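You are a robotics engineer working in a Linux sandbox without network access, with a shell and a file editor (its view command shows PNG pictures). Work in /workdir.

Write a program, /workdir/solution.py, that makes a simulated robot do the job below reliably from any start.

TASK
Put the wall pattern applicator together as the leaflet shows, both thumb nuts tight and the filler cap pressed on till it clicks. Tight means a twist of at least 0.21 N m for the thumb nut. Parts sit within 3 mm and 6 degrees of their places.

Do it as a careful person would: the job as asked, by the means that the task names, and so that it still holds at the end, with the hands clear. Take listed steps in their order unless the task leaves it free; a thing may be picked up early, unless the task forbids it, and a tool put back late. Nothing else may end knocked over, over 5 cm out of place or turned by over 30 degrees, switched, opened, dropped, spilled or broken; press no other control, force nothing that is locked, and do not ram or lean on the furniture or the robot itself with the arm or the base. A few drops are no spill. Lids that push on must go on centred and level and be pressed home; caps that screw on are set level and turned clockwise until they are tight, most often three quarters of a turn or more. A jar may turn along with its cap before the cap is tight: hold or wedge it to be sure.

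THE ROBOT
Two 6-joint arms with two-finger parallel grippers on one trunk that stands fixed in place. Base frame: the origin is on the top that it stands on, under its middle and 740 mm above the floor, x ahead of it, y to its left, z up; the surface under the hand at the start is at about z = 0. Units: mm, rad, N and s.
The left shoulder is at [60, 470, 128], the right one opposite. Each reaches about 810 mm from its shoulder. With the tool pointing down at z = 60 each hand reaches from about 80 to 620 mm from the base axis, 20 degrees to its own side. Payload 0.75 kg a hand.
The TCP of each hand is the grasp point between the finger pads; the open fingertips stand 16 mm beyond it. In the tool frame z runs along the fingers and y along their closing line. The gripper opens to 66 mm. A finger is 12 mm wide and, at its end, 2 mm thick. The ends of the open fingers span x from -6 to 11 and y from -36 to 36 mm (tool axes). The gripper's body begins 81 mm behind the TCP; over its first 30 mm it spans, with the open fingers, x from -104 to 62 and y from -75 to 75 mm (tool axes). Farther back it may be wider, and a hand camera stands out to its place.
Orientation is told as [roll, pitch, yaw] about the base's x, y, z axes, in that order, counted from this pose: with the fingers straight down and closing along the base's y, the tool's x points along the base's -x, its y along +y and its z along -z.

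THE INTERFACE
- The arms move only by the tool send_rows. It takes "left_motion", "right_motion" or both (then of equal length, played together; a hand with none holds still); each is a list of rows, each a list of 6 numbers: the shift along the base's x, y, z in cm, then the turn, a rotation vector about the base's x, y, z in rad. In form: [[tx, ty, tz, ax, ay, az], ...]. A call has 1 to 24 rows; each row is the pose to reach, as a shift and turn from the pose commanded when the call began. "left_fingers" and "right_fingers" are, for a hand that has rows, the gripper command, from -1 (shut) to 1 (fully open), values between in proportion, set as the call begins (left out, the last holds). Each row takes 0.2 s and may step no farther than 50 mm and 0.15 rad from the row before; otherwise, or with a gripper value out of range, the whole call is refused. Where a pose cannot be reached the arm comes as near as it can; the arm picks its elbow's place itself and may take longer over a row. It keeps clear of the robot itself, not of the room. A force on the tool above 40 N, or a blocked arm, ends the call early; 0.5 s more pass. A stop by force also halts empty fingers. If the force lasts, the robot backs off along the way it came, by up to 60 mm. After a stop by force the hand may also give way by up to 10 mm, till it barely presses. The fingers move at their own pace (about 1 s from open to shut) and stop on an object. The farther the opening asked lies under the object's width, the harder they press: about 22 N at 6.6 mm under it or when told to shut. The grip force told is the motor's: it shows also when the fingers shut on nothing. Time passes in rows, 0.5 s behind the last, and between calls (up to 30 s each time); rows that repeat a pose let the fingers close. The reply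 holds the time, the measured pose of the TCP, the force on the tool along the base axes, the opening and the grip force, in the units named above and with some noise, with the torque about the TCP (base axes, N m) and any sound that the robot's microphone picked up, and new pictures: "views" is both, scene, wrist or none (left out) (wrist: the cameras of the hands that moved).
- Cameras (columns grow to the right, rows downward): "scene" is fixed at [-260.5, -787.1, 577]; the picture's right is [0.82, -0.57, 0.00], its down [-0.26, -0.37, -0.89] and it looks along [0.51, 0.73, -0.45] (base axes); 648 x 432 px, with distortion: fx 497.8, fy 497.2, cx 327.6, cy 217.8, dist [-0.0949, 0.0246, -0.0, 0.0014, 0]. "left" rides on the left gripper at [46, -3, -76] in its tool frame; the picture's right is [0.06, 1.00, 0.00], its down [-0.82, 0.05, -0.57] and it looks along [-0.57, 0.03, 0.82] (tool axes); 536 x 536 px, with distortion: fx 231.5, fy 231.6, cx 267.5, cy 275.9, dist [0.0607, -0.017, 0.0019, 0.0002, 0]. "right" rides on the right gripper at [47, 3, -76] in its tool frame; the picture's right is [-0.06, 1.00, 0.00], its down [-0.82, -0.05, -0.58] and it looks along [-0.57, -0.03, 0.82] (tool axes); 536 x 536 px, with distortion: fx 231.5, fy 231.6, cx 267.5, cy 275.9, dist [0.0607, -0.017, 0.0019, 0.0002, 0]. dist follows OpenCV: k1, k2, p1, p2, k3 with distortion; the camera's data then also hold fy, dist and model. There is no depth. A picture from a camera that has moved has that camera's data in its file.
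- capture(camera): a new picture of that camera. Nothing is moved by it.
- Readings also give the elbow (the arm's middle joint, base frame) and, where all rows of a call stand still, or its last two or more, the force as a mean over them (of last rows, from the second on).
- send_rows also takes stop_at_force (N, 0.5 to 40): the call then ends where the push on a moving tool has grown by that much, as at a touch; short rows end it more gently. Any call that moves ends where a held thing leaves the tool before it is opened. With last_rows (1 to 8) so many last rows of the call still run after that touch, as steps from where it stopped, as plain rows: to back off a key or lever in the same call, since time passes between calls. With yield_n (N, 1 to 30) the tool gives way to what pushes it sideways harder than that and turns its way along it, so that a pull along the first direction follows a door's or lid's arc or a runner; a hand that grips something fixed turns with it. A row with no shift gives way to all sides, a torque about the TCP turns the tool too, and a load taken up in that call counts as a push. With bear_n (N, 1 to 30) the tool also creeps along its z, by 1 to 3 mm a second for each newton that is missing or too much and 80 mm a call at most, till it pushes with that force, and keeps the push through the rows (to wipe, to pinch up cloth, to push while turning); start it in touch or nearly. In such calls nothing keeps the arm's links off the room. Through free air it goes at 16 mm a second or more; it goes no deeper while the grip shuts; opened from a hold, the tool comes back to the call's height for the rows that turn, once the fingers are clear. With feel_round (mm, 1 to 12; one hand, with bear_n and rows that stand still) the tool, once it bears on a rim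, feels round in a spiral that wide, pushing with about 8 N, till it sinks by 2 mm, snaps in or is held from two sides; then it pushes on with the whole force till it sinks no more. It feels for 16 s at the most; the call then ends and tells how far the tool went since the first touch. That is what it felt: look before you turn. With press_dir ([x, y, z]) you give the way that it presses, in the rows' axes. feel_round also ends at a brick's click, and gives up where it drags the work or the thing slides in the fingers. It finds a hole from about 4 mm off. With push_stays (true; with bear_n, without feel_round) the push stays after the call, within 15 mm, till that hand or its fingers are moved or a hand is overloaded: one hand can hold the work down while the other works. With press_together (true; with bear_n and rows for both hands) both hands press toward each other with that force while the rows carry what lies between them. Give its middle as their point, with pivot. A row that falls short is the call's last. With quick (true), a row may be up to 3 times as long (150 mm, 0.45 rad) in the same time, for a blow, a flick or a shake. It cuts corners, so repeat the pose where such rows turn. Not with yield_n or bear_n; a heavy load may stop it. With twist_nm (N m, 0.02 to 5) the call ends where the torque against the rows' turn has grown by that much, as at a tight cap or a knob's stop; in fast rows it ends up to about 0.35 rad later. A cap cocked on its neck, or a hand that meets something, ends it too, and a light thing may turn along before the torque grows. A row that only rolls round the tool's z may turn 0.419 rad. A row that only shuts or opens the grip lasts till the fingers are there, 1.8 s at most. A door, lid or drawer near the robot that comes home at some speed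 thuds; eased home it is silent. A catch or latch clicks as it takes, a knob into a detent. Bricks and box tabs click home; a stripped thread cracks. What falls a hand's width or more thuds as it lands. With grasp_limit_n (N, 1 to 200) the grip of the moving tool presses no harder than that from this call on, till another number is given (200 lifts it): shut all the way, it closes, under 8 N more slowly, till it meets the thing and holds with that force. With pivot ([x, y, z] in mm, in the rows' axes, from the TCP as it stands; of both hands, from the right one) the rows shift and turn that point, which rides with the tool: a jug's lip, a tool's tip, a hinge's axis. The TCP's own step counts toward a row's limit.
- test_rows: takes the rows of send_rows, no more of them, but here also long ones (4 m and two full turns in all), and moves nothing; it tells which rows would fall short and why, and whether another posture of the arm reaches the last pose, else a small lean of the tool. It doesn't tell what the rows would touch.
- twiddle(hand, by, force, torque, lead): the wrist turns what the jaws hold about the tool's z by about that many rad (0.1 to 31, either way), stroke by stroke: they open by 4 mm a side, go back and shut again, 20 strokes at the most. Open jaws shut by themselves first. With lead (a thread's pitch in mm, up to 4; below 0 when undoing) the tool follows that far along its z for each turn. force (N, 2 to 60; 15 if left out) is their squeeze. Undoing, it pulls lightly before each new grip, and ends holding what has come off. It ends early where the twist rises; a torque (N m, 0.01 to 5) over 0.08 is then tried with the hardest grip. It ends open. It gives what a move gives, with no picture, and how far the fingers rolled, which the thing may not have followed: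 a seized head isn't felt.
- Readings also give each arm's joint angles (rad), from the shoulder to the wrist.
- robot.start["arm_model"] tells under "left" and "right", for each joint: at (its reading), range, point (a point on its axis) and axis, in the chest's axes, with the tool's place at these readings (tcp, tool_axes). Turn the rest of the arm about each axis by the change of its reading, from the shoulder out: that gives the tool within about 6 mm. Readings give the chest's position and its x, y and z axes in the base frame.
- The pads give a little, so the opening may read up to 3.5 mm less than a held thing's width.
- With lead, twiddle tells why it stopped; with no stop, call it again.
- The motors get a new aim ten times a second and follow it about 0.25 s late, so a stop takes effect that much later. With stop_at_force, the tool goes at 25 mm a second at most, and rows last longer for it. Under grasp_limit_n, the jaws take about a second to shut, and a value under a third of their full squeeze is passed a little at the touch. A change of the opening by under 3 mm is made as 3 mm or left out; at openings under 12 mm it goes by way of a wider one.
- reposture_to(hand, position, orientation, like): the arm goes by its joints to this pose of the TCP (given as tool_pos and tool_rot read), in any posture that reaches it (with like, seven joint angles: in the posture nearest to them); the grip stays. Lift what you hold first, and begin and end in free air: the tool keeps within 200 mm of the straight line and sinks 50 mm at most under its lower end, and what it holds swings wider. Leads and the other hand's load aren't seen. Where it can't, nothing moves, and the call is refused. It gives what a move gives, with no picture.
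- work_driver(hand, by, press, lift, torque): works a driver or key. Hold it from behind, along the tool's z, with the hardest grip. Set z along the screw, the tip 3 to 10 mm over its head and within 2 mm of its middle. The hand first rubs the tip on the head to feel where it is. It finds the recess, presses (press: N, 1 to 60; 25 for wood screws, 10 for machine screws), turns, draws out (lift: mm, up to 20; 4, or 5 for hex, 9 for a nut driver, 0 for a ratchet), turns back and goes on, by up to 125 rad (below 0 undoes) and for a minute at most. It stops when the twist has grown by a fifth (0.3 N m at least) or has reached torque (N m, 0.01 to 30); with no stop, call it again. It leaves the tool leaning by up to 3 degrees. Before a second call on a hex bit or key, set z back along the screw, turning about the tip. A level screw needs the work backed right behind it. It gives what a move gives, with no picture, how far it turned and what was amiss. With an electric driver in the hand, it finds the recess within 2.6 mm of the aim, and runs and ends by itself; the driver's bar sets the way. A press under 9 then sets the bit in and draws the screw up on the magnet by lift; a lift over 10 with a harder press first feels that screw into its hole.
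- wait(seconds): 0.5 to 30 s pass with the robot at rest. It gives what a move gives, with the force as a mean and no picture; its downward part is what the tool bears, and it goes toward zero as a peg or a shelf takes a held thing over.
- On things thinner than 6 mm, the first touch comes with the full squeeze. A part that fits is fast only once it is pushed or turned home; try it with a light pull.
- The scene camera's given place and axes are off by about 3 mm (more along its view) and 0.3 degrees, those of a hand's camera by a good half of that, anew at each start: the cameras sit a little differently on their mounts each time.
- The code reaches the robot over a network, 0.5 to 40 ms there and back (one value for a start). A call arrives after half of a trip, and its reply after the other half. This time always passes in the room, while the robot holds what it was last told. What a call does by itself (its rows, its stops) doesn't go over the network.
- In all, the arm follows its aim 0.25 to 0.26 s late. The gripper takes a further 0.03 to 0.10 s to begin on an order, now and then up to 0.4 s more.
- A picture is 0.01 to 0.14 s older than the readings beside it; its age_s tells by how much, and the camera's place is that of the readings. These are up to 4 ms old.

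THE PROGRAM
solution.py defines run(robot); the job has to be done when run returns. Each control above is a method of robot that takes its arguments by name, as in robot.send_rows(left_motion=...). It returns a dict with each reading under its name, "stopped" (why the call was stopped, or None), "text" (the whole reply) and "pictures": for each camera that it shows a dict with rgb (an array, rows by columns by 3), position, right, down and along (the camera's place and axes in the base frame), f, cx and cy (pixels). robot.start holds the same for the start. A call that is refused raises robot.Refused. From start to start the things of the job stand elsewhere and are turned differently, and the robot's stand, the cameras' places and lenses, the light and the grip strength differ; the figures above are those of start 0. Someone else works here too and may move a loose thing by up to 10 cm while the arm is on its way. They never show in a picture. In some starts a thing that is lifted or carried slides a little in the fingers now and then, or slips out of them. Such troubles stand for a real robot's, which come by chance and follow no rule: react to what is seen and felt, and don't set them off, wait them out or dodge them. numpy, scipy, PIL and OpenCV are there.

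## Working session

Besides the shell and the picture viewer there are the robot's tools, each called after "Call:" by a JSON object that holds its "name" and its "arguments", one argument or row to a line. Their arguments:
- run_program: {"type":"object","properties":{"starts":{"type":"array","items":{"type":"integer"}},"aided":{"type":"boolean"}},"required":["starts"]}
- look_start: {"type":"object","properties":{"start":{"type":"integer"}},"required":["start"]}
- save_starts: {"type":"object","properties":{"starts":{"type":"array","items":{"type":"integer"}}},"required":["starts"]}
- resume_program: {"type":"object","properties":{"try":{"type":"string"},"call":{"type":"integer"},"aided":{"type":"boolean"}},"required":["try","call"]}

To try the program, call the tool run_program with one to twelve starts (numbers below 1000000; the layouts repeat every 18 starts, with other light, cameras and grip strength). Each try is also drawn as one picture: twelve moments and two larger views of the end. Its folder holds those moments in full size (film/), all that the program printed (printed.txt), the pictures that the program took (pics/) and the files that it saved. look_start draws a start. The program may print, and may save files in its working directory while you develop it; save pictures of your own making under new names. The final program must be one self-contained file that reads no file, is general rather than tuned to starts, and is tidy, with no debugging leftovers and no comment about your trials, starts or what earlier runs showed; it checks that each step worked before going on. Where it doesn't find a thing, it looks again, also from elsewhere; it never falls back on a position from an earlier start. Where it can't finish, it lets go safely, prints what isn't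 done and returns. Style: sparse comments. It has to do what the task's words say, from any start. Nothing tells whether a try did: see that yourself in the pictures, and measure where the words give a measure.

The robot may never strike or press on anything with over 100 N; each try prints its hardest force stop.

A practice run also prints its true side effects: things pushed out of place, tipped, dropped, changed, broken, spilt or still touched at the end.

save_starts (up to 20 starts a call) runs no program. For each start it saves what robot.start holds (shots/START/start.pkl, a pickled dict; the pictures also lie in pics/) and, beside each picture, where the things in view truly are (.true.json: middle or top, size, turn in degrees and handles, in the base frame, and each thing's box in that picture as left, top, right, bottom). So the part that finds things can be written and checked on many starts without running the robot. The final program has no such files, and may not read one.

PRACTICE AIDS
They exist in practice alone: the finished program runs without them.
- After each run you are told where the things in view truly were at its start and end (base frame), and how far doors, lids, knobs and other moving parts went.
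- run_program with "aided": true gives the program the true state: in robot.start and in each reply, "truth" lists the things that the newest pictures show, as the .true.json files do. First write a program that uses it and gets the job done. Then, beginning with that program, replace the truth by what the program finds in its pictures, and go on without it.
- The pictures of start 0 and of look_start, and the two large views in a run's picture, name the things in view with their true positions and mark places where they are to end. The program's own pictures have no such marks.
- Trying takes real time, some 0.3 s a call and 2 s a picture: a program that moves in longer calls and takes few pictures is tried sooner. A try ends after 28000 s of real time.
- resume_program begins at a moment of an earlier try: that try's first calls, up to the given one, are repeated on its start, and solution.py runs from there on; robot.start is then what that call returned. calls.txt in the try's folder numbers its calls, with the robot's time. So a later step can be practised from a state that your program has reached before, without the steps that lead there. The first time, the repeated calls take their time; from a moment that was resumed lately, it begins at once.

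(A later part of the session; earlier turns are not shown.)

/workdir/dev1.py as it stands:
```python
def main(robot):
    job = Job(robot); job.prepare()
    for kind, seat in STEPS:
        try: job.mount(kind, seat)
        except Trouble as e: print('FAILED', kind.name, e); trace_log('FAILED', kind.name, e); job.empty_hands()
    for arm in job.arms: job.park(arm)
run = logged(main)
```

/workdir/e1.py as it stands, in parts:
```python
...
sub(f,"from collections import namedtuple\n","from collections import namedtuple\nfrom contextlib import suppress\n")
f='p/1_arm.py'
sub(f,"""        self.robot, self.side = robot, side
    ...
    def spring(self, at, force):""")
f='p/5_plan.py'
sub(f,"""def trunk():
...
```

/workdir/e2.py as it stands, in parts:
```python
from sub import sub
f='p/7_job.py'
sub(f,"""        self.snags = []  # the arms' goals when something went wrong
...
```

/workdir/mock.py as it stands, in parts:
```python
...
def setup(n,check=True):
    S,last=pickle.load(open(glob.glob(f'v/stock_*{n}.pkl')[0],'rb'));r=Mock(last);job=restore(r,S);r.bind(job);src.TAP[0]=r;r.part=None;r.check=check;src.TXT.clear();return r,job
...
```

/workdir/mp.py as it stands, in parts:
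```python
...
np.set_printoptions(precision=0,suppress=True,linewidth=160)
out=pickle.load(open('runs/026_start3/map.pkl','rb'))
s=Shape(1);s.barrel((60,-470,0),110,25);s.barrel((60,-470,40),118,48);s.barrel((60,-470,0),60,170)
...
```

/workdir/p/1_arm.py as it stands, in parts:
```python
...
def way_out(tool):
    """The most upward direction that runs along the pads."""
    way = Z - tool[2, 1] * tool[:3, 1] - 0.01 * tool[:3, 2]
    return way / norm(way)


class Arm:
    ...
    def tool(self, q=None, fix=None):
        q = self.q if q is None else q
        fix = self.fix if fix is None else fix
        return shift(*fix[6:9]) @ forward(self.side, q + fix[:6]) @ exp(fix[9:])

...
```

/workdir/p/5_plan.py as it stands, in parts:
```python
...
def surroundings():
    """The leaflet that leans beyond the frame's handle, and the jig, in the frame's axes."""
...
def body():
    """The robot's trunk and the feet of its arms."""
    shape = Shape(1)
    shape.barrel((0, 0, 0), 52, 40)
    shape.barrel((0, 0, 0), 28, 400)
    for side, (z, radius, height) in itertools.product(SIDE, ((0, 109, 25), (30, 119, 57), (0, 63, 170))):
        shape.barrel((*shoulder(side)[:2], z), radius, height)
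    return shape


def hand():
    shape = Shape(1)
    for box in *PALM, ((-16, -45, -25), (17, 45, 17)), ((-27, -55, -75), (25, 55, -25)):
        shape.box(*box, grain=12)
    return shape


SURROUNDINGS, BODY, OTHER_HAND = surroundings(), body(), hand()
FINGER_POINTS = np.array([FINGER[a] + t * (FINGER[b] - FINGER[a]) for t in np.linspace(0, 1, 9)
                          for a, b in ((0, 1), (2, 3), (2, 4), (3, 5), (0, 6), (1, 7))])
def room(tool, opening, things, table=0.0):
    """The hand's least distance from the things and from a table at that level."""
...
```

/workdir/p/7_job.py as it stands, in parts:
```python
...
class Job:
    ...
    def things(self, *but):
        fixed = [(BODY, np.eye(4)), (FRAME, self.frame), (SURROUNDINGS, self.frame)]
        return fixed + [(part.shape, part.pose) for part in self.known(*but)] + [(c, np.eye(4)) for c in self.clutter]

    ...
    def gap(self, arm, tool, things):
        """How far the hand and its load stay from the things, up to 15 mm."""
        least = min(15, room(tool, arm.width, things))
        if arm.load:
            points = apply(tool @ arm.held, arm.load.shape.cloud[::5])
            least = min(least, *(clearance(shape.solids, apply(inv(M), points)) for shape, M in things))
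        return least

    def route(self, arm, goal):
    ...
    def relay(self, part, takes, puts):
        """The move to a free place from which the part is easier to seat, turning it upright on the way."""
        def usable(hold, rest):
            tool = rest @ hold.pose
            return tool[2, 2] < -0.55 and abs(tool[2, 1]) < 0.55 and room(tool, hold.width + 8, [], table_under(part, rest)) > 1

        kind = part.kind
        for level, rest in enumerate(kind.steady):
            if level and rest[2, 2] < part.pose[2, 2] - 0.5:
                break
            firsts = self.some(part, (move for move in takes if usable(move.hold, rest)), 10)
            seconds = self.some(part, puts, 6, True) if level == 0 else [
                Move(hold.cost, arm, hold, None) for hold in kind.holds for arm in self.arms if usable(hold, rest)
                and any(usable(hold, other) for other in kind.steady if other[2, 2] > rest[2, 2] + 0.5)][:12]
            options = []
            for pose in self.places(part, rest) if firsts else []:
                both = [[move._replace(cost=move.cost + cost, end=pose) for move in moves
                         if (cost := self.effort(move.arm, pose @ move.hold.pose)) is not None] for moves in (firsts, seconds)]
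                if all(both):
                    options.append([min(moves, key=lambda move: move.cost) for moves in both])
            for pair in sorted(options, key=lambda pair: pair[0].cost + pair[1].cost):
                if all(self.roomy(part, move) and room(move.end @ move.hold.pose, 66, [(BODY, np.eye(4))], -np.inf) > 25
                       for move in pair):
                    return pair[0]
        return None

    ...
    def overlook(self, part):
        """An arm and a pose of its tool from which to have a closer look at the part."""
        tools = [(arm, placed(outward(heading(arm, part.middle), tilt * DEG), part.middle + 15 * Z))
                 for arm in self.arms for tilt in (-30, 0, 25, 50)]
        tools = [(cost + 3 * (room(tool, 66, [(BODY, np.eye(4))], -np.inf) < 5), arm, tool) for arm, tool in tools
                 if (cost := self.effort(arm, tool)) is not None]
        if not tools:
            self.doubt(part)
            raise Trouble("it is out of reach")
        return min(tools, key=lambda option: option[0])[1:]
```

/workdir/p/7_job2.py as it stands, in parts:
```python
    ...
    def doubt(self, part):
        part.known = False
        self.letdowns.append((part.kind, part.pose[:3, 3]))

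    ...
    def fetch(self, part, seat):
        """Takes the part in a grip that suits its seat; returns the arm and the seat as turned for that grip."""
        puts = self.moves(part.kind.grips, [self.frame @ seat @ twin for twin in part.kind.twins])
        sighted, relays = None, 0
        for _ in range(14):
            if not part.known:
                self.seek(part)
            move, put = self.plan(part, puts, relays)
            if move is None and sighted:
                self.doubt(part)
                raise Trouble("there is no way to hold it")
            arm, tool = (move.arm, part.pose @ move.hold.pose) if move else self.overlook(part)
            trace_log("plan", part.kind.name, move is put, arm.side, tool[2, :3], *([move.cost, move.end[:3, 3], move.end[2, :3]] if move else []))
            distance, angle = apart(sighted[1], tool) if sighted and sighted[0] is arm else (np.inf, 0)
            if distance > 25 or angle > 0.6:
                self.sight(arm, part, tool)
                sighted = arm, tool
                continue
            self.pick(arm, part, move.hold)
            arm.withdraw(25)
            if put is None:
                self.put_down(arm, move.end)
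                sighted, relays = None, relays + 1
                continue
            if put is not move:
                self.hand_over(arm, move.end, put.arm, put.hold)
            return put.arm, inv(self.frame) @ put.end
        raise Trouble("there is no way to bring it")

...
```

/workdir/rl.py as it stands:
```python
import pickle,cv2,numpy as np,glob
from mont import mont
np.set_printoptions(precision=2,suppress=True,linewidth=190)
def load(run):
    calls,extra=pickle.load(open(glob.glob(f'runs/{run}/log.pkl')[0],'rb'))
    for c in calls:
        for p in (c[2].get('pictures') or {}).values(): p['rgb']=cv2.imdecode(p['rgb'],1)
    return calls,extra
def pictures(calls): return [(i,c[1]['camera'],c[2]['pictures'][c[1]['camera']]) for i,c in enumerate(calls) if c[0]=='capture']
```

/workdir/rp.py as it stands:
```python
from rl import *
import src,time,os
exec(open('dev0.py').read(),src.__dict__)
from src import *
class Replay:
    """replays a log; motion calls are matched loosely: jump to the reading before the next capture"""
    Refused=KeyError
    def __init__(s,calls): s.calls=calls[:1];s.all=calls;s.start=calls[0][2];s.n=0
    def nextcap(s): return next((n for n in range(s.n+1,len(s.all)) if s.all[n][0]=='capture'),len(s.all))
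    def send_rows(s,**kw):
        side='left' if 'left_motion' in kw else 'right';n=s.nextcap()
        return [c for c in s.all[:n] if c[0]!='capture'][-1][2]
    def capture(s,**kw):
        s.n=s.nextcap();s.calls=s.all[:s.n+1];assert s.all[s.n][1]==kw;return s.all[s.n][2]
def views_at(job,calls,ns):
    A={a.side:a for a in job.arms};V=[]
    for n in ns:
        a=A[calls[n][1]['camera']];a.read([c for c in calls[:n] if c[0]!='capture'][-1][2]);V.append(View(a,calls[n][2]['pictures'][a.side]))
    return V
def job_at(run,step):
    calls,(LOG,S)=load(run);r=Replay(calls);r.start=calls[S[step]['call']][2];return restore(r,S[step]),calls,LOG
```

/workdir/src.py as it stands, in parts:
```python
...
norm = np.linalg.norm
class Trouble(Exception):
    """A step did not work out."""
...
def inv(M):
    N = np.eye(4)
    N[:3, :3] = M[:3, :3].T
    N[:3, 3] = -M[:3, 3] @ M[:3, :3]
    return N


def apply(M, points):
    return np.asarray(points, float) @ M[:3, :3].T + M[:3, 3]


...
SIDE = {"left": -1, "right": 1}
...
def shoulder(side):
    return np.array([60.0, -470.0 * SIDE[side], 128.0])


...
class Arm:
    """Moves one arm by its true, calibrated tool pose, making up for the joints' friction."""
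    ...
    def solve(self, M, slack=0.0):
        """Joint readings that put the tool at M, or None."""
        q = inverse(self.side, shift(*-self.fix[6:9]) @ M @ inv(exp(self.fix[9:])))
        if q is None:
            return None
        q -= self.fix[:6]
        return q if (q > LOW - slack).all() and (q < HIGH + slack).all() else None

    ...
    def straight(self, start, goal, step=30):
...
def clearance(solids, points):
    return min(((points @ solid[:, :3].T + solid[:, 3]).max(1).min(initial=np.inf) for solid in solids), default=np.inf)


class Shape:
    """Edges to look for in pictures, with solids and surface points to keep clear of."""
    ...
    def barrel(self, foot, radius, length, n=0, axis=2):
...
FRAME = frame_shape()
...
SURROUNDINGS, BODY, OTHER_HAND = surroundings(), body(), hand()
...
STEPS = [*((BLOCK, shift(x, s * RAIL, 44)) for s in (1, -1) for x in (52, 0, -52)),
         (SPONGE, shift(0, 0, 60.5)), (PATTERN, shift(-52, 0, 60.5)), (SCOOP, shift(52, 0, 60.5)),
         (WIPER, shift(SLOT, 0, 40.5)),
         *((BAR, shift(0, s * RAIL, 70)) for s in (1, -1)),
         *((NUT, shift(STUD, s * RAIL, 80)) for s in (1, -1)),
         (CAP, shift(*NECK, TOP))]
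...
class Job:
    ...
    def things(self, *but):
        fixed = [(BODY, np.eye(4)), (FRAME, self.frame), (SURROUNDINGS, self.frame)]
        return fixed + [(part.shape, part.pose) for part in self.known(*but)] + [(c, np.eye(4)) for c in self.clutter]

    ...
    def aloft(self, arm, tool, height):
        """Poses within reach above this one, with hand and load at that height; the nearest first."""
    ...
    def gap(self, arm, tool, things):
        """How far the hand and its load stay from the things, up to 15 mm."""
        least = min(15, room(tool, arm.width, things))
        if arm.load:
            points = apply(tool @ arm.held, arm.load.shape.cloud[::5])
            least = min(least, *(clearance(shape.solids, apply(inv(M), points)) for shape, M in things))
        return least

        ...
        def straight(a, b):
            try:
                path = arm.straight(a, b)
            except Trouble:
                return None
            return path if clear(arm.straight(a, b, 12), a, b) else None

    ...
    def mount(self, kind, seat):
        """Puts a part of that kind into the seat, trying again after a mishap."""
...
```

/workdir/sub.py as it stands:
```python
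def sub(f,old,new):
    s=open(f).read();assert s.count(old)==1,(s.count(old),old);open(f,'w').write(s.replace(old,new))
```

```bash
cd /workdir && cat > t9.py <<'EOF'
from rp import *
import re
out=pickle.load(open('runs/026_start3/map.pkl','rb'))
for opening,az,z,tilt,spin,P,text in out:
    if az in (50,) :
        print(opening,az,z,tilt,spin,text[:260].replace('\n',' | '))
EOF
python3 t9.py 2>&1 | cut -c1-330 | tail -14
```

```text
66 50 22 -30 45 right hand would fall short: row 12, 13, 14, 15, 16, 17, 18, 19, 20, 21, 22, 23 (row 12: the arm would meet the robot's body; short by 8.0 mm and 0.0 rad; no clear posture reaches the last pose from here)
66 50 22 -30 -45 right hand would fall short: row 13, 14, 15, 16, 17, 18, 19, 20, 21, 22, 23 (row 13: the arm would meet the robot's body; short by 9.0 mm and 0.0 rad; no clear posture reaches the last pose from here)
26 50 22 -30 0 right hand would fall short: row 15, 16, 17, 18, 19, 20, 21, 22, 23 (row 15: the arm would meet the robot's body; short by 7.0 mm and 0.0 rad; no clear posture reaches the last pose from here)
26 50 22 -45 0 right hand would fall short: row 15, 16, 17, 18, 19, 20, 21, 22, 23 (row 15: the arm would meet the robot's body; short by 5.0 mm and 0.0 rad; no clear posture reaches the last pose from here)
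26 50 22 0 0 right hand would fall short: row 13, 14, 15, 16, 17, 18, 19, 20, 21, 22, 23 (row 13: the arm would meet the robot's body; short by 10.0 mm and 0.0 rad; no clear posture reaches the last pose from here)
26 50 22 -30 90 right hand would fall short: row 14, 15, 16, 17, 18, 19, 20, 21, 22, 23 (row 14: the arm would meet the robot's body; short by 11.0 mm and 0.0 rad; no clear posture reaches the last pose from here)
26 50 60 -30 0 right hand would fall short: row 14, 15, 16, 17, 18, 19, 20, 21, 22, 23 (row 14: the arm would meet the robot's body; short by 7.0 mm and 0.0 rad; no clear posture reaches the last pose from here)
26 50 80 -30 0 right hand would fall short: row 14, 15, 16, 17, 18, 19, 20, 21, 22, 23 (row 14: the arm would meet the robot's body; short by 7.0 mm and 0.0 rad; no clear posture reaches the last pose from here)
26 50 100 -30 0 right hand would fall short: row 16, 17, 18, 19, 20, 21, 22, 23 (row 16: the arm would meet the robot's body; short by 4.0 mm and 0.0 rad; no clear posture reaches the last pose from here)
26 50 120 -30 0 right hand would fall short: row 21, 22, 23 (row 21: the arm would meet the robot's body; short by 9.0 mm and 0.0 rad; no clear posture reaches the last pose from here)
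26 50 22 -30 165 right hand would fall short: row 15, 16, 17, 18, 19, 20, 21, 22, 23 (row 15: the arm would meet the robot's body; short by 4.0 mm and 0.0 rad; no clear posture reaches the last pose from here)
26 50 22 0 90 right hand would fall short: row 11, 12, 13, 14, 15, 16, 17, 18, 19, 20, 21, 22, 23 (row 11: the arm would meet the robot's body; short by 7.0 mm and 0.0 rad; no clear posture reaches the last pose from here)
26 50 22 -30 45 right hand would fall short: row 13, 14, 15, 16, 17, 18, 19, 20, 21, 22, 23 (row 13: the arm would meet the robot's body; short by 4.0 mm and 0.0 rad; no clear posture reaches the last pose from here)
26 50 22 -30 -45 right hand would fall short: row 14, 15, 16, 17, 18, 19, 20, 21, 22, 23 (row 14: the arm would meet the robot's body; short by 9.0 mm and 0.0 rad; no clear posture reaches the last pose from here)
```

```bash
cd /workdir && python3 - <<'EOF'
from sub import sub
sub('p/1_arm.py','''    """The most upward direction that runs along the pads."""
''','''    """The most upward direction that runs along the pads; beside an arm's foot, back along the fingers."""
    if min(norm((tool[:3, 3] - shoulder(side))[:2]) for side in SIDE) < 148:
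        return -tool[:3, 2]
''')
sub('p/7_job2.py','''            if move is None and sighted:
                self.doubt(part)
                raise Trouble("there is no way to hold it")
''','''            if move is None and sighted:
                if self.daring >= 4:
                    self.doubt(part)
                    raise Trouble("there is no way to hold it")
                self.daring = min(4, self.daring + 2)
                continue
''')
EOF
python3 build.py dev0.py dev1.py; (time (for n in 111 115 ; do echo $n; done | OMP_NUM_THREADS=1 xargs -P2 -n1 python3 mock.py)) 2>&1 | cut -c1-300 | tail -40; python3 mock.py 109 -v 2>&1 | grep -A12 "STEP 11" | cut -c1-200
```

```text
115 sim 788s cpu 19s 0:LL 1:LL 2:LL 3:RR 4:RR 5:rrLL 6:LL 7:LL 8:LL 9:Rrr 10:LL 11:RR 12:rrLL 13:RR 14:LL {}
111 sim 902s cpu 20s 0:rrLL 1:rrLL 2:rrLL 3:RR 4:RR 5:rrRR 6:LL 7:LL 8:LL 9:rr 10:LL 11:RR 12:LL 13:RR 14:RR {5: (np.float64(-2.7), 'right', array([ 136., -362.,   46.]), 'pick', 'pick')}

real	0m20.858s
user	0m40.972s
sys	0m0.156s
318 STEP 11 keeper bar t 616.60
318 plan keeper bar True right [ 0.17  0.   -0.98] 0.19 [311.3  -79.22  70.  ] [0. 0. 1.]
321 plan keeper bar True right [ 0.17  0.   -0.98] 0.19 [311.3  -79.22  70.  ] [0. 0. 1.]
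329 TROUBLE keeper bar there is no clear way
343 plan keeper bar True right [-0.  0. -1.] 0.16 [311.3  -79.22  70.  ] [0. 0. 1.]
345 plan keeper bar True right [-0.  0. -1.] 0.16 [311.3  -79.22  70.  ] [0. 0. 1.]
363 STEP 12 thumb nut t 694.90
363 plan thumb nut False right [-0. -0. -1.] 0.50 [160.   0.   0.] [0. 0. 1.]
365 plan thumb nut False right [-0. -0. -1.] 0.30 [160.   0.   0.] [0. 0. 1.]
384 plan thumb nut True left [-0.  0. -1.] 0.00 [286.29 134.9   80.  ] [0. 0. 1.]
389 plan thumb nut True left [-0.  0. -1.] 0.00 [286.29 134.9   80.  ] [0. 0. 1.]
421 STEP 13 thumb nut t 799.90
421 plan thumb nut True right [-0.  0. -1.] 0.00 [285.3 -79.1  80. ] [0. 0. 1.]
```

```bash
cd /workdir && python3 mock.py 111 -v 2>&1 | grep -A8 "STEP 5" | cut -c1-200; cat > t9.py <<'EOF'
from mock import *
r,job=setup(109)
_route=Job.route
def route(job,arm,goal):
    try: return _route(job,arm,goal)
    except Trouble:
        start=arm.tool();things=job.things(arm.load)+[(OTHER_HAND,o.tool()) for o in job.arms if o is not arm]
        print('start',start[:3,3],start[:3,2],arm.q,'goal',goal[:3,3],goal[:3,2],arm.solve(goal),job.gap(arm,start,things),job.gap(arm,goal,things))
        for h in 108,150,210,280:
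            for nm,M in ('s',start),('g',goal):
                ups=list(job.aloft(arm,M,h)); res=[]
                for up in ups:
                    try: res.append(round(float(min(job.gap(arm,arm.tool(q),things) for q in arm.straight(M,up,12))),1))
                    except Trouble: res.append(None)
                print(h,nm,res)
        raise
Job.route=route
for k,(kind,seat) in enumerate(STEPS[:12]):
    r.tag=k;job.mount(kind,seat)
EOF
python3 t9.py 2>&1 | cut -c1-330 | tail -14
```

```text
180 STEP 5 bearing block t 348.60
180 plan bearing block False right [ 0.5   0.   -0.86] 3.02 [ 160. -160.    0.] [0. 0. 1.]
182 plan bearing block False right [ 0.5   0.   -0.86] 2.56 [ 160. -160.    0.] [0. 0. 1.]
201 plan bearing block True right [-0.  0. -1.] 0.22 [209.44 -25.69  44.  ] [0. 0. 1.]
204 plan bearing block True right [-0.  0. -1.] 0.22 [209.44 -25.69  44.  ] [0. 0. 1.]
222 STEP 6 sponge roller t 422.60
222 plan sponge roller True left [-0.01  0.   -1.  ] 0.04 [261.05  81.5   60.5 ] [0. 0. 1.]
227 plan sponge roller True left [-0.01  0.   -1.  ] 0.04 [261.05  81.5   60.5 ] [0. 0. 1.]
245 STEP 7 pattern roller t 468.70
start [ 203.11 -406.75   43.04] [-0.16  0.06 -0.98] [ 0.27 -0.33  2.63  0.13  0.94  0.55] goal [315.1  -79.23 122.01] [-0.18  0.   -0.98] [0.93 0.48 1.28 0.15 1.45 0.93] -5.0285253157558 14.0
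108 s [-10.4, -13.8, -9.2, -10.5, -13.0, -17.8, -7.9, -10.5]
108 g [15.0, 15.0, 15.0, 15.0, 15.0, 15.0, 15.0, 15.0]
150 s [-10.4, -12.9, -9.5, -10.5, -12.3, -15.3, -8.6, -10.5]
150 g [15.0, 15.0, 15.0, 15.0, 15.0, 15.0, 15.0, 15.0]
210 s [-10.4, -12.1, -9.8, -10.5, -11.7, -13.8, -9.2, -10.5]
210 g [15.0, 15.0, 15.0, 15.0, 15.0, 15.0, 15.0, 15.0]
280 s [-10.4, -11.7, -10.0, -10.5, -11.4, -12.9, -9.5, -10.5]
280 g [15.0, 15.0, 15.0, 15.0, 15.0, 15.0, 15.0, 15.0]
```

```bash
cd /workdir && python3 - <<'EOF'
from sub import sub
sub('p/5_plan.py','''    for side, (z, radius, height) in itertools.product(SIDE, ((0, 109, 25), (30, 119, 57), (0, 63, 170))):
        shape.barrel((*shoulder(side)[:2], z), radius, height)
    return shape
''','''    for side, (radius, height) in itertools.product(SIDE, ((105, 25), (78, 87), (63, 170))):
        shape.barrel((*shoulder(side)[:2], 0), radius, height)
    return shape


def guard():
    """The space round the arms' feet that the robot keeps its hands out of."""
    shape = Shape(1)
    for side, (z, radius, height) in itertools.product(SIDE, ((0, 109, 25), (30, 119, 57))):
        shape.barrel((*shoulder(side)[:2], z), radius, height)
    return shape
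''')
sub('p/5_plan.py','''SURROUNDINGS, BODY, OTHER_HAND = surroundings(), body(), hand()
''','''SURROUNDINGS, GUARD, OTHER_HAND = surroundings(), guard(), hand()
ROBOT = [(body(), np.eye(4)), (GUARD, np.eye(4))]
''')
sub('p/7_job.py','''fixed = [(BODY, np.eye(4)), (FRAME''','''fixed = [*ROBOT, (FRAME''')
sub('p/7_job.py','''66, [(BODY, np.eye(4))], -np.inf) > 25''','''66, ROBOT, -np.inf) > 25''')
sub('p/7_job.py','''66, [(BODY, np.eye(4))], -np.inf) < 5''','''66, ROBOT, -np.inf) < 5''')
sub('p/7_job.py','''            least = min(least, *(clearance(shape.solids, apply(inv(M), points)) for shape, M in things))
''','''            least = min(least, *(clearance(shape.solids, apply(inv(M), points))
                                 for shape, M in things if shape is not GUARD))
''')
EOF
grep -n BODY p/*.py; python3 build.py dev0.py dev1.py; cat > t9.py <<'EOF'
from mock import *
r,job=setup(111)
_send=Arm.send
def send(arm,poses,*a,**k):
    _send(arm,poses,*a,**k)
    if r.tag==5 and norm(arm.tool()[:2,3]-[134,-373])<50: print(sys._getframe(2).f_code.co_name,sys._getframe(3).f_code.co_name,arm.tool()[:3,3],arm.tool()[:3,2],arm.width,room(arm.tool(),arm.width,ROBOT))
Arm.send=send
for k,(kind,seat) in enumerate(STEPS[:6]):
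    r.tag=k;job.mount(kind,seat)
print(r.worst)
EOF
python3 t9.py 2>&1 | cut -c1-330 | tail -24
```

```text
Traceback (most recent call last):
  File "/workdir/t9.py", line 9, in <module>
    r.tag=k;job.mount(kind,seat)
            ~~~~~~~~~^^^^^^^^^^^
  File "<string>", line 52, in mount
  File "/workdir/src.py", line 1827, in mount
    return self.seat(part, seat)
           ~~~~~~~~~^^^^^^^^^^^^
  File "/workdir/src.py", line 1806, in seat
    arm, seat = self.fetch(part, seat)
                ~~~~~~~~~~^^^^^^^^^^^^
  File "/workdir/src.py", line 1637, in fetch
    self.pick(arm, part, move.hold)
    ~~~~~~~~~^^^^^^^^^^^^^^^^^^^^^^
  File "/workdir/mock.py", line 50, in pick
    def pick(job,arm,part,hold,**k): arm.robot.width=hold.width;arm.robot.part=part;return _pick(job,arm,part,hold,**k)
                                                                                           ~~~~~^^^^^^^^^^^^^^^^^^^^^^^
  File "/workdir/src.py", line 1534, in pick
    raise Trouble("the grip missed")
src.Trouble: the grip missed
```

```bash
cd /workdir && cat > t9.py <<'EOF'
from mock import *
r,job=setup(111)
_read=Arm.read
def read(arm,rep):
    _read(arm,rep)
    if r.tag==5 and norm(arm.tool()[:2,3]-[134,-373])<50: print(sys._getframe(2).f_code.co_name,sys._getframe(3).f_code.co_name,arm.tool()[:3,3],arm.tool()[:3,2],arm.width,room(arm.tool(),arm.width,ROBOT))
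Arm.read=read
for k,(kind,seat) in enumerate(STEPS[:6]):
    r.tag=k;job.mount(kind,seat)
print(r.worst)
EOF
python3 t9.py 2>&1 | cut -c1-330 | tail -24
```

```text
play follow [ 120.84 -395.64  126.77] [-0.26 -0.43 -0.86] 66.0 15.091853945842484
play follow [ 143.02 -358.58   66.57] [-0.26 -0.43 -0.86] 66.0 6.236333393208554
grip pick [ 143.02 -358.58   66.57] [-0.26 -0.43 -0.86] 36.0 4.083393268894298
play follow [ 146.39 -352.95   47.81] [-0.26 -0.43 -0.86] 36.0 10.620081205189706
play follow [ 143.55 -357.7    38.31] [-0.26 -0.43 -0.86] 36.0 5.10562268190327
step align [ 142.29 -359.85   36.98] [-0.26 -0.43 -0.86] 36.0 3.1703756574970257
step align [ 142.28 -359.84   33.97] [-0.26 -0.43 -0.86] 36.0 4.220773753730697
step slide [ 139.32 -365.     23.54] [-0.26 -0.43 -0.86] 36.0 2.499163872693572
grip pick [ 139.32 -365.     23.54] [-0.26 -0.43 -0.86] 19 2.061172426272094
play follow [ 145.81 -354.14   45.15] [-0.26 -0.43 -0.86] 19 8.807542291491966
{0: (np.float64(0.9), 'left', array([315., 189.,  74.]), 'sink', 'seat'), 1: (np.float64(0.9), 'left', array([263., 189.,  74.]), 'sink', 'seat'), 2: (np.float64(0.9), 'left', array([211., 188.,  74.]), 'sink', 'seat'), 3: (np.float64(0.9), 'right', array([315., -25.,  74.]), 'sink', 'seat'), 4: (np.float64(0.9), 'right', array(
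```

```bash
cd /workdir && (time (seq 100 117 | OMP_NUM_THREADS=1 xargs -P2 -n1 python3 mock.py)) 2>&1 | cut -c1-260 | tail -40
```

```text
100 sim 850s cpu 18s 0:LL 1:rrLL 2:rrLL 3:RR 4:RR 5:RR 6:LL 7:LL 8:LL 9:RR 10:LL 11:RR 12:rrLL 13:rrRR 14:RR {}
101 sim 871s cpu 18s 0:rrLL 1:rrLL 2:LL 3:rrLL 4:RR 5:RR 6:LL 7:LL 8:LL 9:RR 10:rrLL 11:RR 12:LL 13:RR 14:LL {}
103 sim 865s cpu 19s 0:LL 1:LL 2:rrLL 3:RR 4:RR 5:RR 6:LL 7:LL 8:LL 9:rr 10:rrLL 11:RR 12:rrLL 13:rrRR 14:RR {}
102 sim 871s cpu 20s 0:LL 1:rrLL 2:rrLL 3:RR 4:RR 5:rrLL 6:LL 7:LL 8:LL 9:RR 10:rrLL 11:RR 12:rrLL 13:RR 14:RR {2: (np.float64(-2.2), 'right', array([83.,  4., 45.]), 'pick', 'pick')}
104 sim 843s cpu 16s 0:LL 1:rrLL 2:rrLL 3:RR 4:RR 5:RR 6:LL 7:LL 8:LL 9:RR 10:rrLL 11:RR 12:rrLL 13:RR 14:RR {}
105 sim 857s cpu 17s 0:LL 1:rrLL 2:rrLL 3:RR 4:rrRR 5:RR 6:LL 7:LL 8:LL 9:RR 10:rrLL 11:RR 12:LL 13:RR 14:RR {}
107 sim 808s cpu 16s 0:LL 1:rrLL 2:rrLL 3:RR 4:RR 5:RR 6:LL 7:LL 8:LL 9:RR 10:RR 11:RR 12:rrLL 13:RR 14:RR {}
106 sim 950s cpu 22s 0:LL 1:LL 2:LL 3:LL 4:rrLL 5:rrLL 6:LL 7:LL 8:LL 9:rr 10:rrLL 11:RR 12:LL 13:rrLL 14:llLL {}
108 sim 850s cpu 17s 0:rrLL 1:rrLL 2:rrLL 3:RR 4:RR 5:RR 6:LL 7:LL 8:LL 9:RR 10:LL 11:RR 12:LL 13:rrRR 14:RR {}
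109 sim 889s cpu 20s 0:LL 1:rrLL 2:rrLL 3:RR 4:RR 5:RR 6:LL 7:LL 8:LL 9:rr 10:rrLL 11:RR 12:rrLL 13:RR 14:RR {11: (np.float64(-1.5), 'right', array([ 196., -403.,   45.]), 'pick', 'pick')}
110 sim 760s cpu 15s 0:LL 1:LL 2:rrLL 3:RR 4:RR 5:RR 6:LL 7:LL 8:LL 9:RR 10:RR 11:RR 12:rrLL 13:RR 14:RR {}
111 sim 902s cpu 20s 0:rrLL 1:rrLL 2:rrLL 3:RR 4:RR 5:rrRR 6:LL 7:LL 8:LL 9:rr 10:LL 11:RR 12:LL 13:RR 14:RR {5: (np.float64(-2.7), 'right', array([ 136., -362.,   46.]), 'pick', 'pick')}
112 sim 785s cpu 14s 0:LL 1:LL 2:rrLL 3:RR 4:RR 5:RR 6:LL 7:LL 8:LL 9:RR 10:rrLL 11:RR 12:rrLL 13:RR 14:RR {}
113 sim 806s cpu 16s 0:rrLL 1:LL 2:rrLL 3:RR 4:RR 5:RR 6:LL 7:LL 8:LL 9:RR 10:LL 11:RR 12:rrLL 13:RR 14:LL {11: (np.float64(-2.5), 'right', array([ 339., -335.,   19.]), 'pick', 'pick')}
114 sim 887s cpu 22s 0:rrLL 1:rrLL 2:rrLL 3:RR 4:RR 5:RR 6:LL 7:LL 8:LL 9:rr 10:LL 11:RR 12:rrLL 13:RR 14:RR {}
115 sim 788s cpu 21s 0:LL 1:LL 2:LL 3:RR 4:RR 5:rrLL 6:LL 7:LL 8:LL 9:Rrr 10:LL 11:RR 12:rrLL 13:RR 14:LL {}
116 sim 871s cpu 21s 0:rrLL 1:rrLL 2:rrLL 3:RR 4:RR 5:RR 6:LL 7:LL 8:LL 9:rr 10:LL 11:RR 12:rrLL 13:RR 14:RR {}
117 sim 721s cpu 16s 0:LL 1:llLL 2:RR 3:RR 4:RR 5:RR 6:LL 7:LL 8:LL 9:rr 10:RR 11:RR 12:RR 13:RR 14:RR {}

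real	2m57.886s
user	5m44.736s
sys	0m0.938s
```

Call:
{"name": "run_program", "arguments": {
  "starts": [198,199,200,201,202,203,205,206,207,210,212,214],
  "aided": true
}}

```text
start 198: the program ran to its end; ended at 1516 s after 689 calls; force stops 0; side effects: none; picture: runs/027_start198/film.png
truly, at the start (base frame, mm): bearing block middle [219.0, -264.0, 13.0], turned 48.0 degrees; bearing block middle [549.0, -219.0, 13.0], turned -92.0 degrees; bearing block middle [115.0, -191.0, 13.0], turned -117.0 degrees; bearing block middle [62.0, -175.0, 13.0], turned -22.0 degrees; bearing block middle [322.0, -322.0, 13.0], turned -143.0 degrees; bearing block middle [384.0, -97.0, 13.0], turned -116.0 degrees; pattern roller middle [351.0, 375.0, 40.0], turned -90.0 degrees; sponge roller middle [441.0, 375.0, 40.0], turned -90.0 degrees; scoop roller middle [261.0, 375.0, 40.0], turned -90.0 degrees; keeper bar middle [436.0, -403.0, 5.0], turned 70.0 degrees; keeper bar middle [299.0, -157.0, 5.0], turned -165.0 degrees; paint wiper middle [461.0, -210.0, 28.0], turned -90.0 degrees; thumb nut middle [610.0, -180.0, 8.0], turned 58.0 degrees; thumb nut middle [135.0, 62.0, 8.0], turned 88.0 degrees; filler cap middle [584.0, -39.0, 8.0], turned -50.0 degrees; applicator frame middle [387.0, 80.0, 48.0], turned -90.0 degrees
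truly, at the end (base frame, mm): bearing block middle [314.0, -27.0, 57.0], turned -90.0 degrees; bearing block middle [367.0, -28.0, 57.0], turned -90.0 degrees; bearing block middle [263.0, 186.0, 57.0], turned 90.0 degrees; bearing block middle [262.0, -28.0, 57.0], turned -90.0 degrees; pattern roller middle [263.0, 80.0, 61.0], turned -90.0 degrees; sponge roller middle [314.0, 79.0, 61.0], turned -90.0 degrees; scoop roller middle [367.0, 79.0, 61.0], turned -90.0 degrees; keeper bar middle [315.0, -27.0, 75.0], turned 90.0 degrees; keeper bar middle [315.0, 186.0, 75.0], turned -89.0 degrees; paint wiper middle [400.0, 79.0, 63.0], turned -90.0 degrees; thumb nut middle [288.0, -28.0, 88.0], turned 75.0 degrees; thumb nut middle [289.0, 186.0, 88.0], turned 85.0 degrees; filler cap middle [434.0, 29.0, 64.0], turned -91.0 degrees; concealed hinge middle [282.0, -587.0, 26.0], turned -90.0 degrees; concealed hinge middle [282.0, -493.0, 26.0], turned -90.0 degrees; hinge damper middle [400.0, -540.0, 11.0], turned -90.0 degrees

start 199: the simulator could not run this start; take another

start 200: the program ran to its end; ended at 1702 s after 724 calls; force stops 0; side effects: pr bearing0 is still touched; picture: runs/027_start200/film.png
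truly, at the start (base frame, mm): bearing block middle [410.0, -193.0, 13.0], turned -118.0 degrees; bearing block middle [159.0, 9.0, 13.0], turned 16.0 degrees; bearing block middle [127.0, -95.0, 13.0], turned 21.0 degrees; bearing block middle [147.0, -199.0, 13.0], turned -17.0 degrees; bearing block middle [207.0, -182.0, 13.0], turned -113.0 degrees; bearing block middle [294.0, -358.0, 13.0], turned 128.0 degrees; pattern roller middle [350.0, 275.0, 40.0], turned -90.0 degrees; sponge roller middle [440.0, 275.0, 40.0], turned -90.0 degrees; scoop roller middle [260.0, 275.0, 40.0], turned -90.0 degrees; keeper bar middle [177.0, -285.0, 5.0], turned 95.0 degrees; keeper bar middle [384.0, -491.0, 5.0], turned 80.0 degrees; paint wiper middle [461.0, -310.0, 28.0], turned -90.0 degrees; thumb nut middle [374.0, -306.0, 8.0], turned 30.0 degrees; thumb nut middle [400.0, -249.0, 8.0], turned 137.0 degrees; filler cap middle [520.0, -392.0, 8.0], turned 30.0 degrees; applicator frame middle [387.0, -20.0, 48.0], turned -90.0 degrees
truly, at the end (base frame, mm): bearing block middle [264.0, -129.0, 74.0], turned -90.0 degrees; bearing block middle [367.0, 86.0, 57.0], turned 90.0 degrees; bearing block middle [315.0, 86.0, 57.0], turned 90.0 degrees; bearing block middle [367.0, -127.0, 57.0], turned -90.0 degrees; bearing block middle [263.0, 86.0, 57.0], turned 90.0 degrees; bearing block middle [316.0, -127.0, 57.0], turned 90.0 degrees; pattern roller middle [350.0, 275.0, 40.0], turned -90.0 degrees; sponge roller middle [440.0, 275.0, 40.0], turned -90.0 degrees; scoop roller middle [260.0, 275.0, 40.0], turned -90.0 degrees; keeper bar middle [177.0, -285.0, 5.0], turned 95.0 degrees; keeper bar middle [384.0, -491.0, 5.0], turned 80.0 degrees; paint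 wiper middle [461.0, -310.0, 28.0], turned -90.0 degrees; thumb nut middle [374.0, -306.0, 8.0], turned 30.0 degrees; filler cap middle [520.0, -392.0, 8.0], turned 30.0 degrees; applicator frame middle [387.0, -20.0, 48.0], turned -90.0 degrees

start 201: the simulator could not run this start; take another

start 202: the program did not end by itself; ended at 124 s after 71 calls; force stops 0; side effects: none; picture: runs/027_start202/film.png
truly, at the start (base frame, mm): bearing block middle [289.0, -99.0, 13.0], turned 119.0 degrees; bearing block middle [361.0, -121.0, 13.0], turned -175.0 degrees; bearing block middle [162.0, 13.0, 13.0], turned -80.0 degrees; bearing block middle [216.0, -251.0, 13.0], turned 21.0 degrees; bearing block middle [117.0, 16.0, 13.0], turned 84.0 degrees; bearing block middle [88.0, -214.0, 13.0], turned -49.0 degrees; pattern roller middle [350.0, 375.0, 40.0], turned -90.0 degrees; sponge roller middle [440.0, 375.0, 40.0], turned -90.0 degrees; scoop roller middle [260.0, 375.0, 40.0], turned -90.0 degrees; keeper bar middle [364.0, -269.0, 13.0], turned -70.0 degrees; keeper bar middle [268.0, -387.0, 5.0], turned -75.0 degrees; paint wiper middle [461.0, -210.0, 28.0], turned -90.0 degrees; thumb nut middle [189.0, -125.0, 8.0], turned 104.0 degrees; thumb nut middle [524.0, -278.0, 8.0], turned 178.0 degrees; filler cap middle [624.0, -48.0, 8.0], turned -54.0 degrees; applicator frame middle [387.0, 80.0, 48.0], turned -90.0 degrees
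truly, at the end (base frame, mm): bearing block middle [361.0, -121.0, 13.0], turned -175.0 degrees; bearing block middle [162.0, 13.0, 13.0], turned -80.0 degrees; bearing block middle [216.0, -251.0, 13.0], turned 21.0 degrees; bearing block middle [117.0, 16.0, 13.0], turned 84.0 degrees; bearing block middle [88.0, -214.0, 13.0], turned -49.0 degrees; pattern roller middle [350.0, 375.0, 40.0], turned -90.0 degrees; sponge roller middle [440.0, 375.0, 40.0], turned -90.0 degrees; scoop roller middle [260.0, 375.0, 40.0], turned -90.0 degrees; keeper bar middle [364.0, -269.0, 13.0], turned -70.0 degrees; keeper bar middle [268.0, -387.0, 5.0], turned -75.0 degrees; paint wiper middle [461.0, -210.0, 28.0], turned -90.0 degrees; thumb nut middle [189.0, -125.0, 8.0], turned 104.0 degrees; thumb nut middle [524.0, -278.0, 8.0], turned 178.0 degrees; filler cap middle [624.0, -48.0, 8.0], turned -54.0 degrees; concealed hinge middle [283.0, -587.0, 26.0], turned -90.0 degrees; concealed hinge middle [283.0, -493.0, 26.0], turned -90.0 degrees

start 203: the simulator could not run this start; take another

start 205: the program ran to its end; ended at 1701 s after 790 calls; force stops 0; side effects: pr nut1 is still touched; picture: runs/027_start205/film.png
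truly, at the start (base frame, mm): bearing block middle [253.0, -86.0, 13.0], turned 177.0 degrees; bearing block middle [115.0, 42.0, 13.0], turned -134.0 degrees; bearing block middle [132.0, 176.0, 13.0], turned 97.0 degrees; bearing block middle [459.0, -34.0, 13.0], turned -96.0 degrees; bearing block middle [115.0, -5.0, 13.0], turned -57.0 degrees; bearing block middle [57.0, 150.0, 13.0], turned -20.0 degrees; pattern roller middle [301.0, 425.0, 40.0], turned -90.0 degrees; sponge roller middle [391.0, 425.0, 40.0], turned -90.0 degrees; scoop roller middle [211.0, 425.0, 40.0], turned -90.0 degrees; keeper bar middle [80.0, -85.0, 5.0], turned -103.0 degrees; keeper bar middle [105.0, -215.0, 5.0], turned 173.0 degrees; paint wiper middle [360.0, -207.0, 5.0], turned -88.0 degrees; thumb nut middle [608.0, -14.0, 8.0], turned 52.0 degrees; thumb nut middle [262.0, -234.0, 8.0], turned 12.0 degrees; filler cap middle [235.0, -145.0, 8.0], turned -99.0 degrees; applicator frame middle [337.0, 130.0, 48.0], turned -90.0 degrees
truly, at the end (base frame, mm): bearing block middle [316.0, 237.0, 57.0], turned 90.0 degrees; bearing block middle [265.0, 237.0, 57.0], turned 90.0 degrees; pattern roller middle [213.0, 130.0, 61.0], turned -90.0 degrees; sponge roller middle [265.0, 130.0, 61.0], turned -90.0 degrees; scoop roller middle [316.0, 129.0, 61.0], turned -90.0 degrees; keeper bar middle [265.0, 236.0, 75.0], turned -90.0 degrees; keeper bar middle [266.0, 23.0, 75.0], turned 90.0 degrees; paint wiper middle [350.0, 130.0, 63.0], turned -90.0 degrees; thumb nut middle [239.0, 236.0, 88.0], turned -13.0 degrees; thumb nut middle [239.0, 22.0, 93.0], turned -118.0 degrees; filler cap middle [235.0, -145.0, 8.0], turned -99.0 degrees; applicator frame middle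 [337.0, 130.0, 48.0], turned -90.0 degrees; applicator leaflet middle [580.0, 401.0, 133.0], turned -91.0 degrees
FAILED wiper the grip missed

start 206: the program ran to its end; ended at 1560 s after 712 calls; force stops 0; side effects: none; picture: runs/027_start206/film.png
truly, at the start (base frame, mm): bearing block middle [397.0, -333.0, 13.0], turned 156.0 degrees; bearing block middle [357.0, -106.0, 13.0], turned -115.0 degrees; bearing block middle [290.0, -168.0, 13.0], turned 59.0 degrees; bearing block middle [65.0, -243.0, 13.0], turned 143.0 degrees; bearing block middle [294.0, -350.0, 13.0], turned 91.0 degrees; bearing block middle [336.0, -384.0, 13.0], turned -109.0 degrees; pattern roller middle [351.0, 375.0, 40.0], turned -90.0 degrees; sponge roller middle [441.0, 375.0, 40.0], turned -90.0 degrees; scoop roller middle [261.0, 375.0, 40.0], turned -90.0 degrees; keeper bar middle [121.0, -90.0, 5.0], turned -79.0 degrees; keeper bar middle [325.0, -254.0, 11.0], turned 72.0 degrees; paint wiper middle [561.0, -281.0, 5.0], turned -111.0 degrees; thumb nut middle [384.0, -173.0, 8.0], turned 37.0 degrees; thumb nut middle [142.0, -160.0, 8.0], turned -98.0 degrees; filler cap middle [202.0, -212.0, 8.0], turned -52.0 degrees; applicator frame middle [387.0, 80.0, 48.0], turned -90.0 degrees
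truly, at the end (base frame, mm): pattern roller middle [263.0, 80.0, 61.0], turned -90.0 degrees; sponge roller middle [314.0, 81.0, 61.0], turned -90.0 degrees; scoop roller middle [366.0, 79.0, 61.0], turned -90.0 degrees; keeper bar middle [315.0, 186.0, 75.0], turned 90.0 degrees; keeper bar middle [315.0, -28.0, 75.0], turned 90.0 degrees; paint wiper middle [400.0, 80.0, 63.0], turned -90.0 degrees; thumb nut middle [289.0, 187.0, 88.0], turned 52.0 degrees; thumb nut middle [288.0, -27.0, 88.0], turned -171.0 degrees; filler cap middle [434.0, 29.0, 64.0], turned -61.0 degrees; concealed hinge middle [282.0, -587.0, 26.0], turned -90.0 degrees; concealed hinge middle [282.0, -493.0, 26.0], turned -90.0 degrees; hinge damper middle [400.0, -540.0, 11.0], turned -90.0 degrees; hinge damper middle [400.0, -600.0, 11.0], turned -90.0 degrees; arm cover middle [465.0, -540.0, 7.0], turned -90.0 degrees; arm cover middle [465.0, -600.0, 7.0], turned -90.0 degrees; spice cupboard door middle [400.0, -860.0, 18.0], turned -90.0 degrees

start 207: the program ran to its end; ended at 1702 s after 860 calls; force stops 0; side effects: none; picture: runs/027_start207/film.png
truly, at the start (base frame, mm): bearing block middle [83.0, -38.0, 13.0], turned -145.0 degrees; bearing block middle [329.0, -415.0, 13.0], turned 113.0 degrees; bearing block middle [4.0, -313.0, 13.0], turned -132.0 degrees; bearing block middle [202.0, -244.0, 13.0], turned 3.0 degrees; bearing block middle [130.0, -44.0, 13.0], turned 37.0 degrees; bearing block middle [104.0, -86.0, 13.0], turned -11.0 degrees; pattern roller middle [301.0, 225.0, 40.0], turned -90.0 degrees; sponge roller middle [390.0, 225.0, 40.0], turned -90.0 degrees; scoop roller middle [210.0, 225.0, 40.0], turned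 -90.0 degrees; keeper bar middle [60.0, -261.0, 5.0], turned 77.0 degrees; keeper bar middle [350.0, -511.0, 5.0], turned -6.0 degrees; paint wiper middle [478.0, -314.0, 5.0], turned 98.0 degrees; thumb nut middle [331.0, -259.0, 8.0], turned -84.0 degrees; thumb nut middle [252.0, -409.0, 8.0], turned -74.0 degrees; filler cap middle [279.0, -288.0, 8.0], turned 69.0 degrees; applicator leaflet middle [574.0, 170.0, 133.0], turned -90.0 degrees
truly, at the end (base frame, mm): bearing block middle [265.0, 38.0, 57.0], turned -90.0 degrees; bearing block middle [265.0, -176.0, 57.0], turned 90.0 degrees; bearing block middle [213.0, -177.0, 57.0], turned -90.0 degrees; bearing block middle [317.0, -177.0, 57.0], turned -90.0 degrees; bearing block middle [317.0, 38.0, 57.0], turned 90.0 degrees; bearing block middle [213.0, 37.0, 57.0], turned -90.0 degrees; pattern roller middle [213.0, -70.0, 61.0], turned -90.0 degrees; sponge roller middle [264.0, -69.0, 61.0], turned -90.0 degrees; scoop roller middle [313.0, -86.0, 54.0], turned -87.0 degrees; keeper bar middle [60.0, -261.0, 5.0], turned 77.0 degrees; keeper bar middle [350.0, -511.0, 5.0], turned -6.0 degrees; paint wiper middle [348.0, -79.0, 58.0], turned 88.0 degrees; thumb nut middle [331.0, -259.0, 8.0], turned -84.0 degrees; thumb nut middle [252.0, -409.0, 8.0], turned -74.0 degrees; filler cap middle [279.0, -288.0, 8.0], turned 69.0 degrees; concealed hinge middle [233.0, -643.0, 26.0], turned -90.0 degrees
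FAILED scoop roller it is nowhere to be seen

start 210: the program ran to its end; ended at 1552 s after 693 calls; force stops 0; side effects: none; picture: runs/027_start210/film.png
truly, at the start (base frame, mm): bearing block middle [252.0, -97.0, 13.0], turned 17.0 degrees; bearing block middle [298.0, -135.0, 13.0], turned 96.0 degrees; bearing block middle [138.0, 77.0, 13.0], turned 14.0 degrees; bearing block middle [605.0, -172.0, 13.0], turned 177.0 degrees; bearing block middle [84.0, 6.0, 13.0], turned -38.0 degrees; bearing block middle [123.0, -78.0, 13.0], turned -67.0 degrees; pattern roller middle [351.0, 375.0, 40.0], turned -90.0 degrees; sponge roller middle [441.0, 375.0, 40.0], turned -90.0 degrees; scoop roller middle [261.0, 375.0, 40.0], turned -90.0 degrees; keeper bar middle [230.0, -232.0, 5.0], turned 99.0 degrees; keeper bar middle [215.0, -335.0, 10.0], turned -98.0 degrees; paint wiper middle [461.0, -210.0, 28.0], turned -90.0 degrees; thumb nut middle [219.0, -154.0, 8.0], turned -42.0 degrees; thumb nut middle [329.0, -361.0, 8.0], turned -123.0 degrees; filler cap middle [359.0, -128.0, 8.0], turned -159.0 degrees; applicator frame middle [387.0, 80.0, 48.0], turned -90.0 degrees
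truly, at the end (base frame, mm): bearing block middle [315.0, 187.0, 57.0], turned 90.0 degrees; bearing block middle [367.0, 187.0, 57.0], turned 90.0 degrees; bearing block middle [262.0, -27.0, 57.0], turned -90.0 degrees; pattern roller middle [262.0, 80.0, 61.0], turned -90.0 degrees; sponge roller middle [314.0, 81.0, 61.0], turned -90.0 degrees; scoop roller middle [366.0, 79.0, 61.0], turned -90.0 degrees; keeper bar middle [315.0, 187.0, 75.0], turned -90.0 degrees; keeper bar middle [314.0, -28.0, 75.0], turned -90.0 degrees; paint wiper middle [402.0, 79.0, 63.0], turned -90.0 degrees; thumb nut middle [289.0, 187.0, 88.0], turned -15.0 degrees; thumb nut middle [288.0, -27.0, 88.0], turned -134.0 degrees; filler cap middle [435.0, 30.0, 64.0], turned 173.0 degrees; concealed hinge middle [282.0, -587.0, 26.0], turned -90.0 degrees; concealed hinge middle [282.0, -493.0, 26.0], turned -90.0 degrees; hinge damper middle [400.0, -540.0, 11.0], turned -90.0 degrees; hinge damper middle [400.0, -600.0, 11.0], turned -90.0 degrees

start 212: the program ran to its end; ended at 1704 s after 827 calls; force stops 0; side effects: pr nut1 is still touched; picture: runs/027_start212/film.png
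truly, at the start (base frame, mm): bearing block middle [130.0, -15.0, 13.0], turned 92.0 degrees; bearing block middle [179.0, -215.0, 13.0], turned 106.0 degrees; bearing block middle [182.0, -116.0, 13.0], turned 71.0 degrees; bearing block middle [235.0, -371.0, 13.0], turned -179.0 degrees; bearing block middle [319.0, -158.0, 13.0], turned -175.0 degrees; bearing block middle [196.0, -318.0, 13.0], turned 169.0 degrees; pattern roller middle [350.0, 375.0, 40.0], turned -90.0 degrees; sponge roller middle [440.0, 375.0, 40.0], turned -90.0 degrees; scoop roller middle [260.0, 375.0, 40.0], turned -90.0 degrees; keeper bar middle [373.0, -377.0, 9.0], turned 175.0 degrees; keeper bar middle [607.0, -205.0, 5.0], turned 171.0 degrees; paint wiper middle [461.0, -210.0, 28.0], turned -90.0 degrees; thumb nut middle [285.0, -111.0, 8.0], turned 0.0 degrees; filler cap middle [313.0, -217.0, 8.0], turned -106.0 degrees; applicator frame middle [387.0, 80.0, 48.0], turned -90.0 degrees; concealed hinge middle [283.0, -493.0, 26.0], turned -90.0 degrees
truly, at the end (base frame, mm): bearing block middle [315.0, 187.0, 57.0], turned 90.0 degrees; bearing block middle [262.0, -27.0, 57.0], turned 90.0 degrees; bearing block middle [263.0, 187.0, 57.0], turned -90.0 degrees; pattern roller middle [262.0, 81.0, 61.0], turned -90.0 degrees; sponge roller middle [314.0, 79.0, 61.0], turned -90.0 degrees; scoop roller middle [367.0, 80.0, 61.0], turned -90.0 degrees; keeper bar middle [314.0, -27.0, 75.0], turned 90.0 degrees; keeper bar middle [315.0, 187.0, 75.0], turned -90.0 degrees; paint wiper middle [401.0, 80.0, 63.0], turned -90.0 degrees; thumb nut middle [289.0, 187.0, 93.0], turned -33.0 degrees; filler cap middle [313.0, -217.0, 8.0], turned -106.0 degrees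; applicator frame middle [387.0, 80.0, 48.0], turned -90.0 degrees; concealed hinge middle [283.0, -587.0, 26.0], turned -90.0 degrees; concealed hinge middle [283.0, -493.0, 26.0], turned -90.0 degrees; hinge damper middle [400.0, -540.0, 11.0], turned -90.0 degrees; hinge damper middle [400.0, -600.0, 11.0], turned -90.0 degrees
FAILED wiper it is not where it was

start 214: the program ran to its end; ended at 801 s after 840 calls; force stops 0; side effects: pr bearing5 on the floor; picture: runs/027_start214/film.png
truly, at the start (base frame, mm): bearing block middle [299.0, 8.0, 13.0], turned 150.0 degrees; bearing block middle [168.0, 60.0, 13.0], turned -117.0 degrees; bearing block middle [157.0, 229.0, 13.0], turned 78.0 degrees; bearing block middle [413.0, 2.0, 13.0], turned -68.0 degrees; bearing block middle [593.0, -30.0, 13.0], turned -84.0 degrees; bearing block middle [29.0, -75.0, 13.0], turned 68.0 degrees; pattern roller middle [351.0, 475.0, 40.0], turned -90.0 degrees; sponge roller middle [441.0, 475.0, 40.0], turned -90.0 degrees; scoop roller middle [261.0, 475.0, 40.0], turned -90.0 degrees; keeper bar middle [311.0, -165.0, 13.0], turned 94.0 degrees; keeper bar middle [308.0, -237.0, 13.0], turned -87.0 degrees; paint wiper middle [225.0, -301.0, 5.0], turned 180.0 degrees; thumb nut middle [363.0, -82.0, 8.0], turned 166.0 degrees; thumb nut middle [177.0, 6.0, 8.0], turned -46.0 degrees; filler cap middle [681.0, 34.0, 8.0], turned 28.0 degrees; applicator frame middle [387.0, 180.0, 48.0], turned -90.0 degrees
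truly, at the end (base frame, mm): bearing block middle [263.0, 287.0, 57.0], turned -90.0 degrees; bearing block middle [315.0, 288.0, 57.0], turned -90.0 degrees; bearing block middle [367.0, 288.0, 57.0], turned 90.0 degrees; bearing block middle [367.0, 74.0, 57.0], turned -90.0 degrees; bearing block middle [315.0, 74.0, 57.0], turned 90.0 degrees; pattern roller middle [351.0, 475.0, 40.0], turned -90.0 degrees; sponge roller middle [441.0, 475.0, 40.0], turned -90.0 degrees; scoop roller middle [261.0, 475.0, 40.0], turned -90.0 degrees; keeper bar middle [311.0, -165.0, 13.0], turned 94.0 degrees; keeper bar middle [308.0, -237.0, 13.0], turned -87.0 degrees; paint wiper middle [225.0, -301.0, 5.0], turned 180.0 degrees; thumb nut middle [363.0, -82.0, 8.0], turned 166.0 degrees; thumb nut middle [177.0, 6.0, 8.0], turned -46.0 degrees; filler cap middle [681.0, 34.0, 8.0], turned 28.0 degrees; concealed hinge middle [282.0, -393.0, 26.0], turned -90.0 degrees; hinge damper middle [400.0, -440.0, 11.0], turned -90.0 degrees
FAILED bearing block row 1 steps farther than a row can; nothing moved
FAILED sponge roller there is no room for the hand
FAILED pattern roller there is no room for the hand
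FAILED scoop roller there is no room for the hand
FAILED wiper there is no room for the hand
FAILED keeper bar there is no room for the hand
FAILED keeper bar there is no room for the hand
FAILED thumb nut there is no room for the hand
FAILED thumb nut there is no room for the hand
FAILED filler cap there is no room for the hand
```

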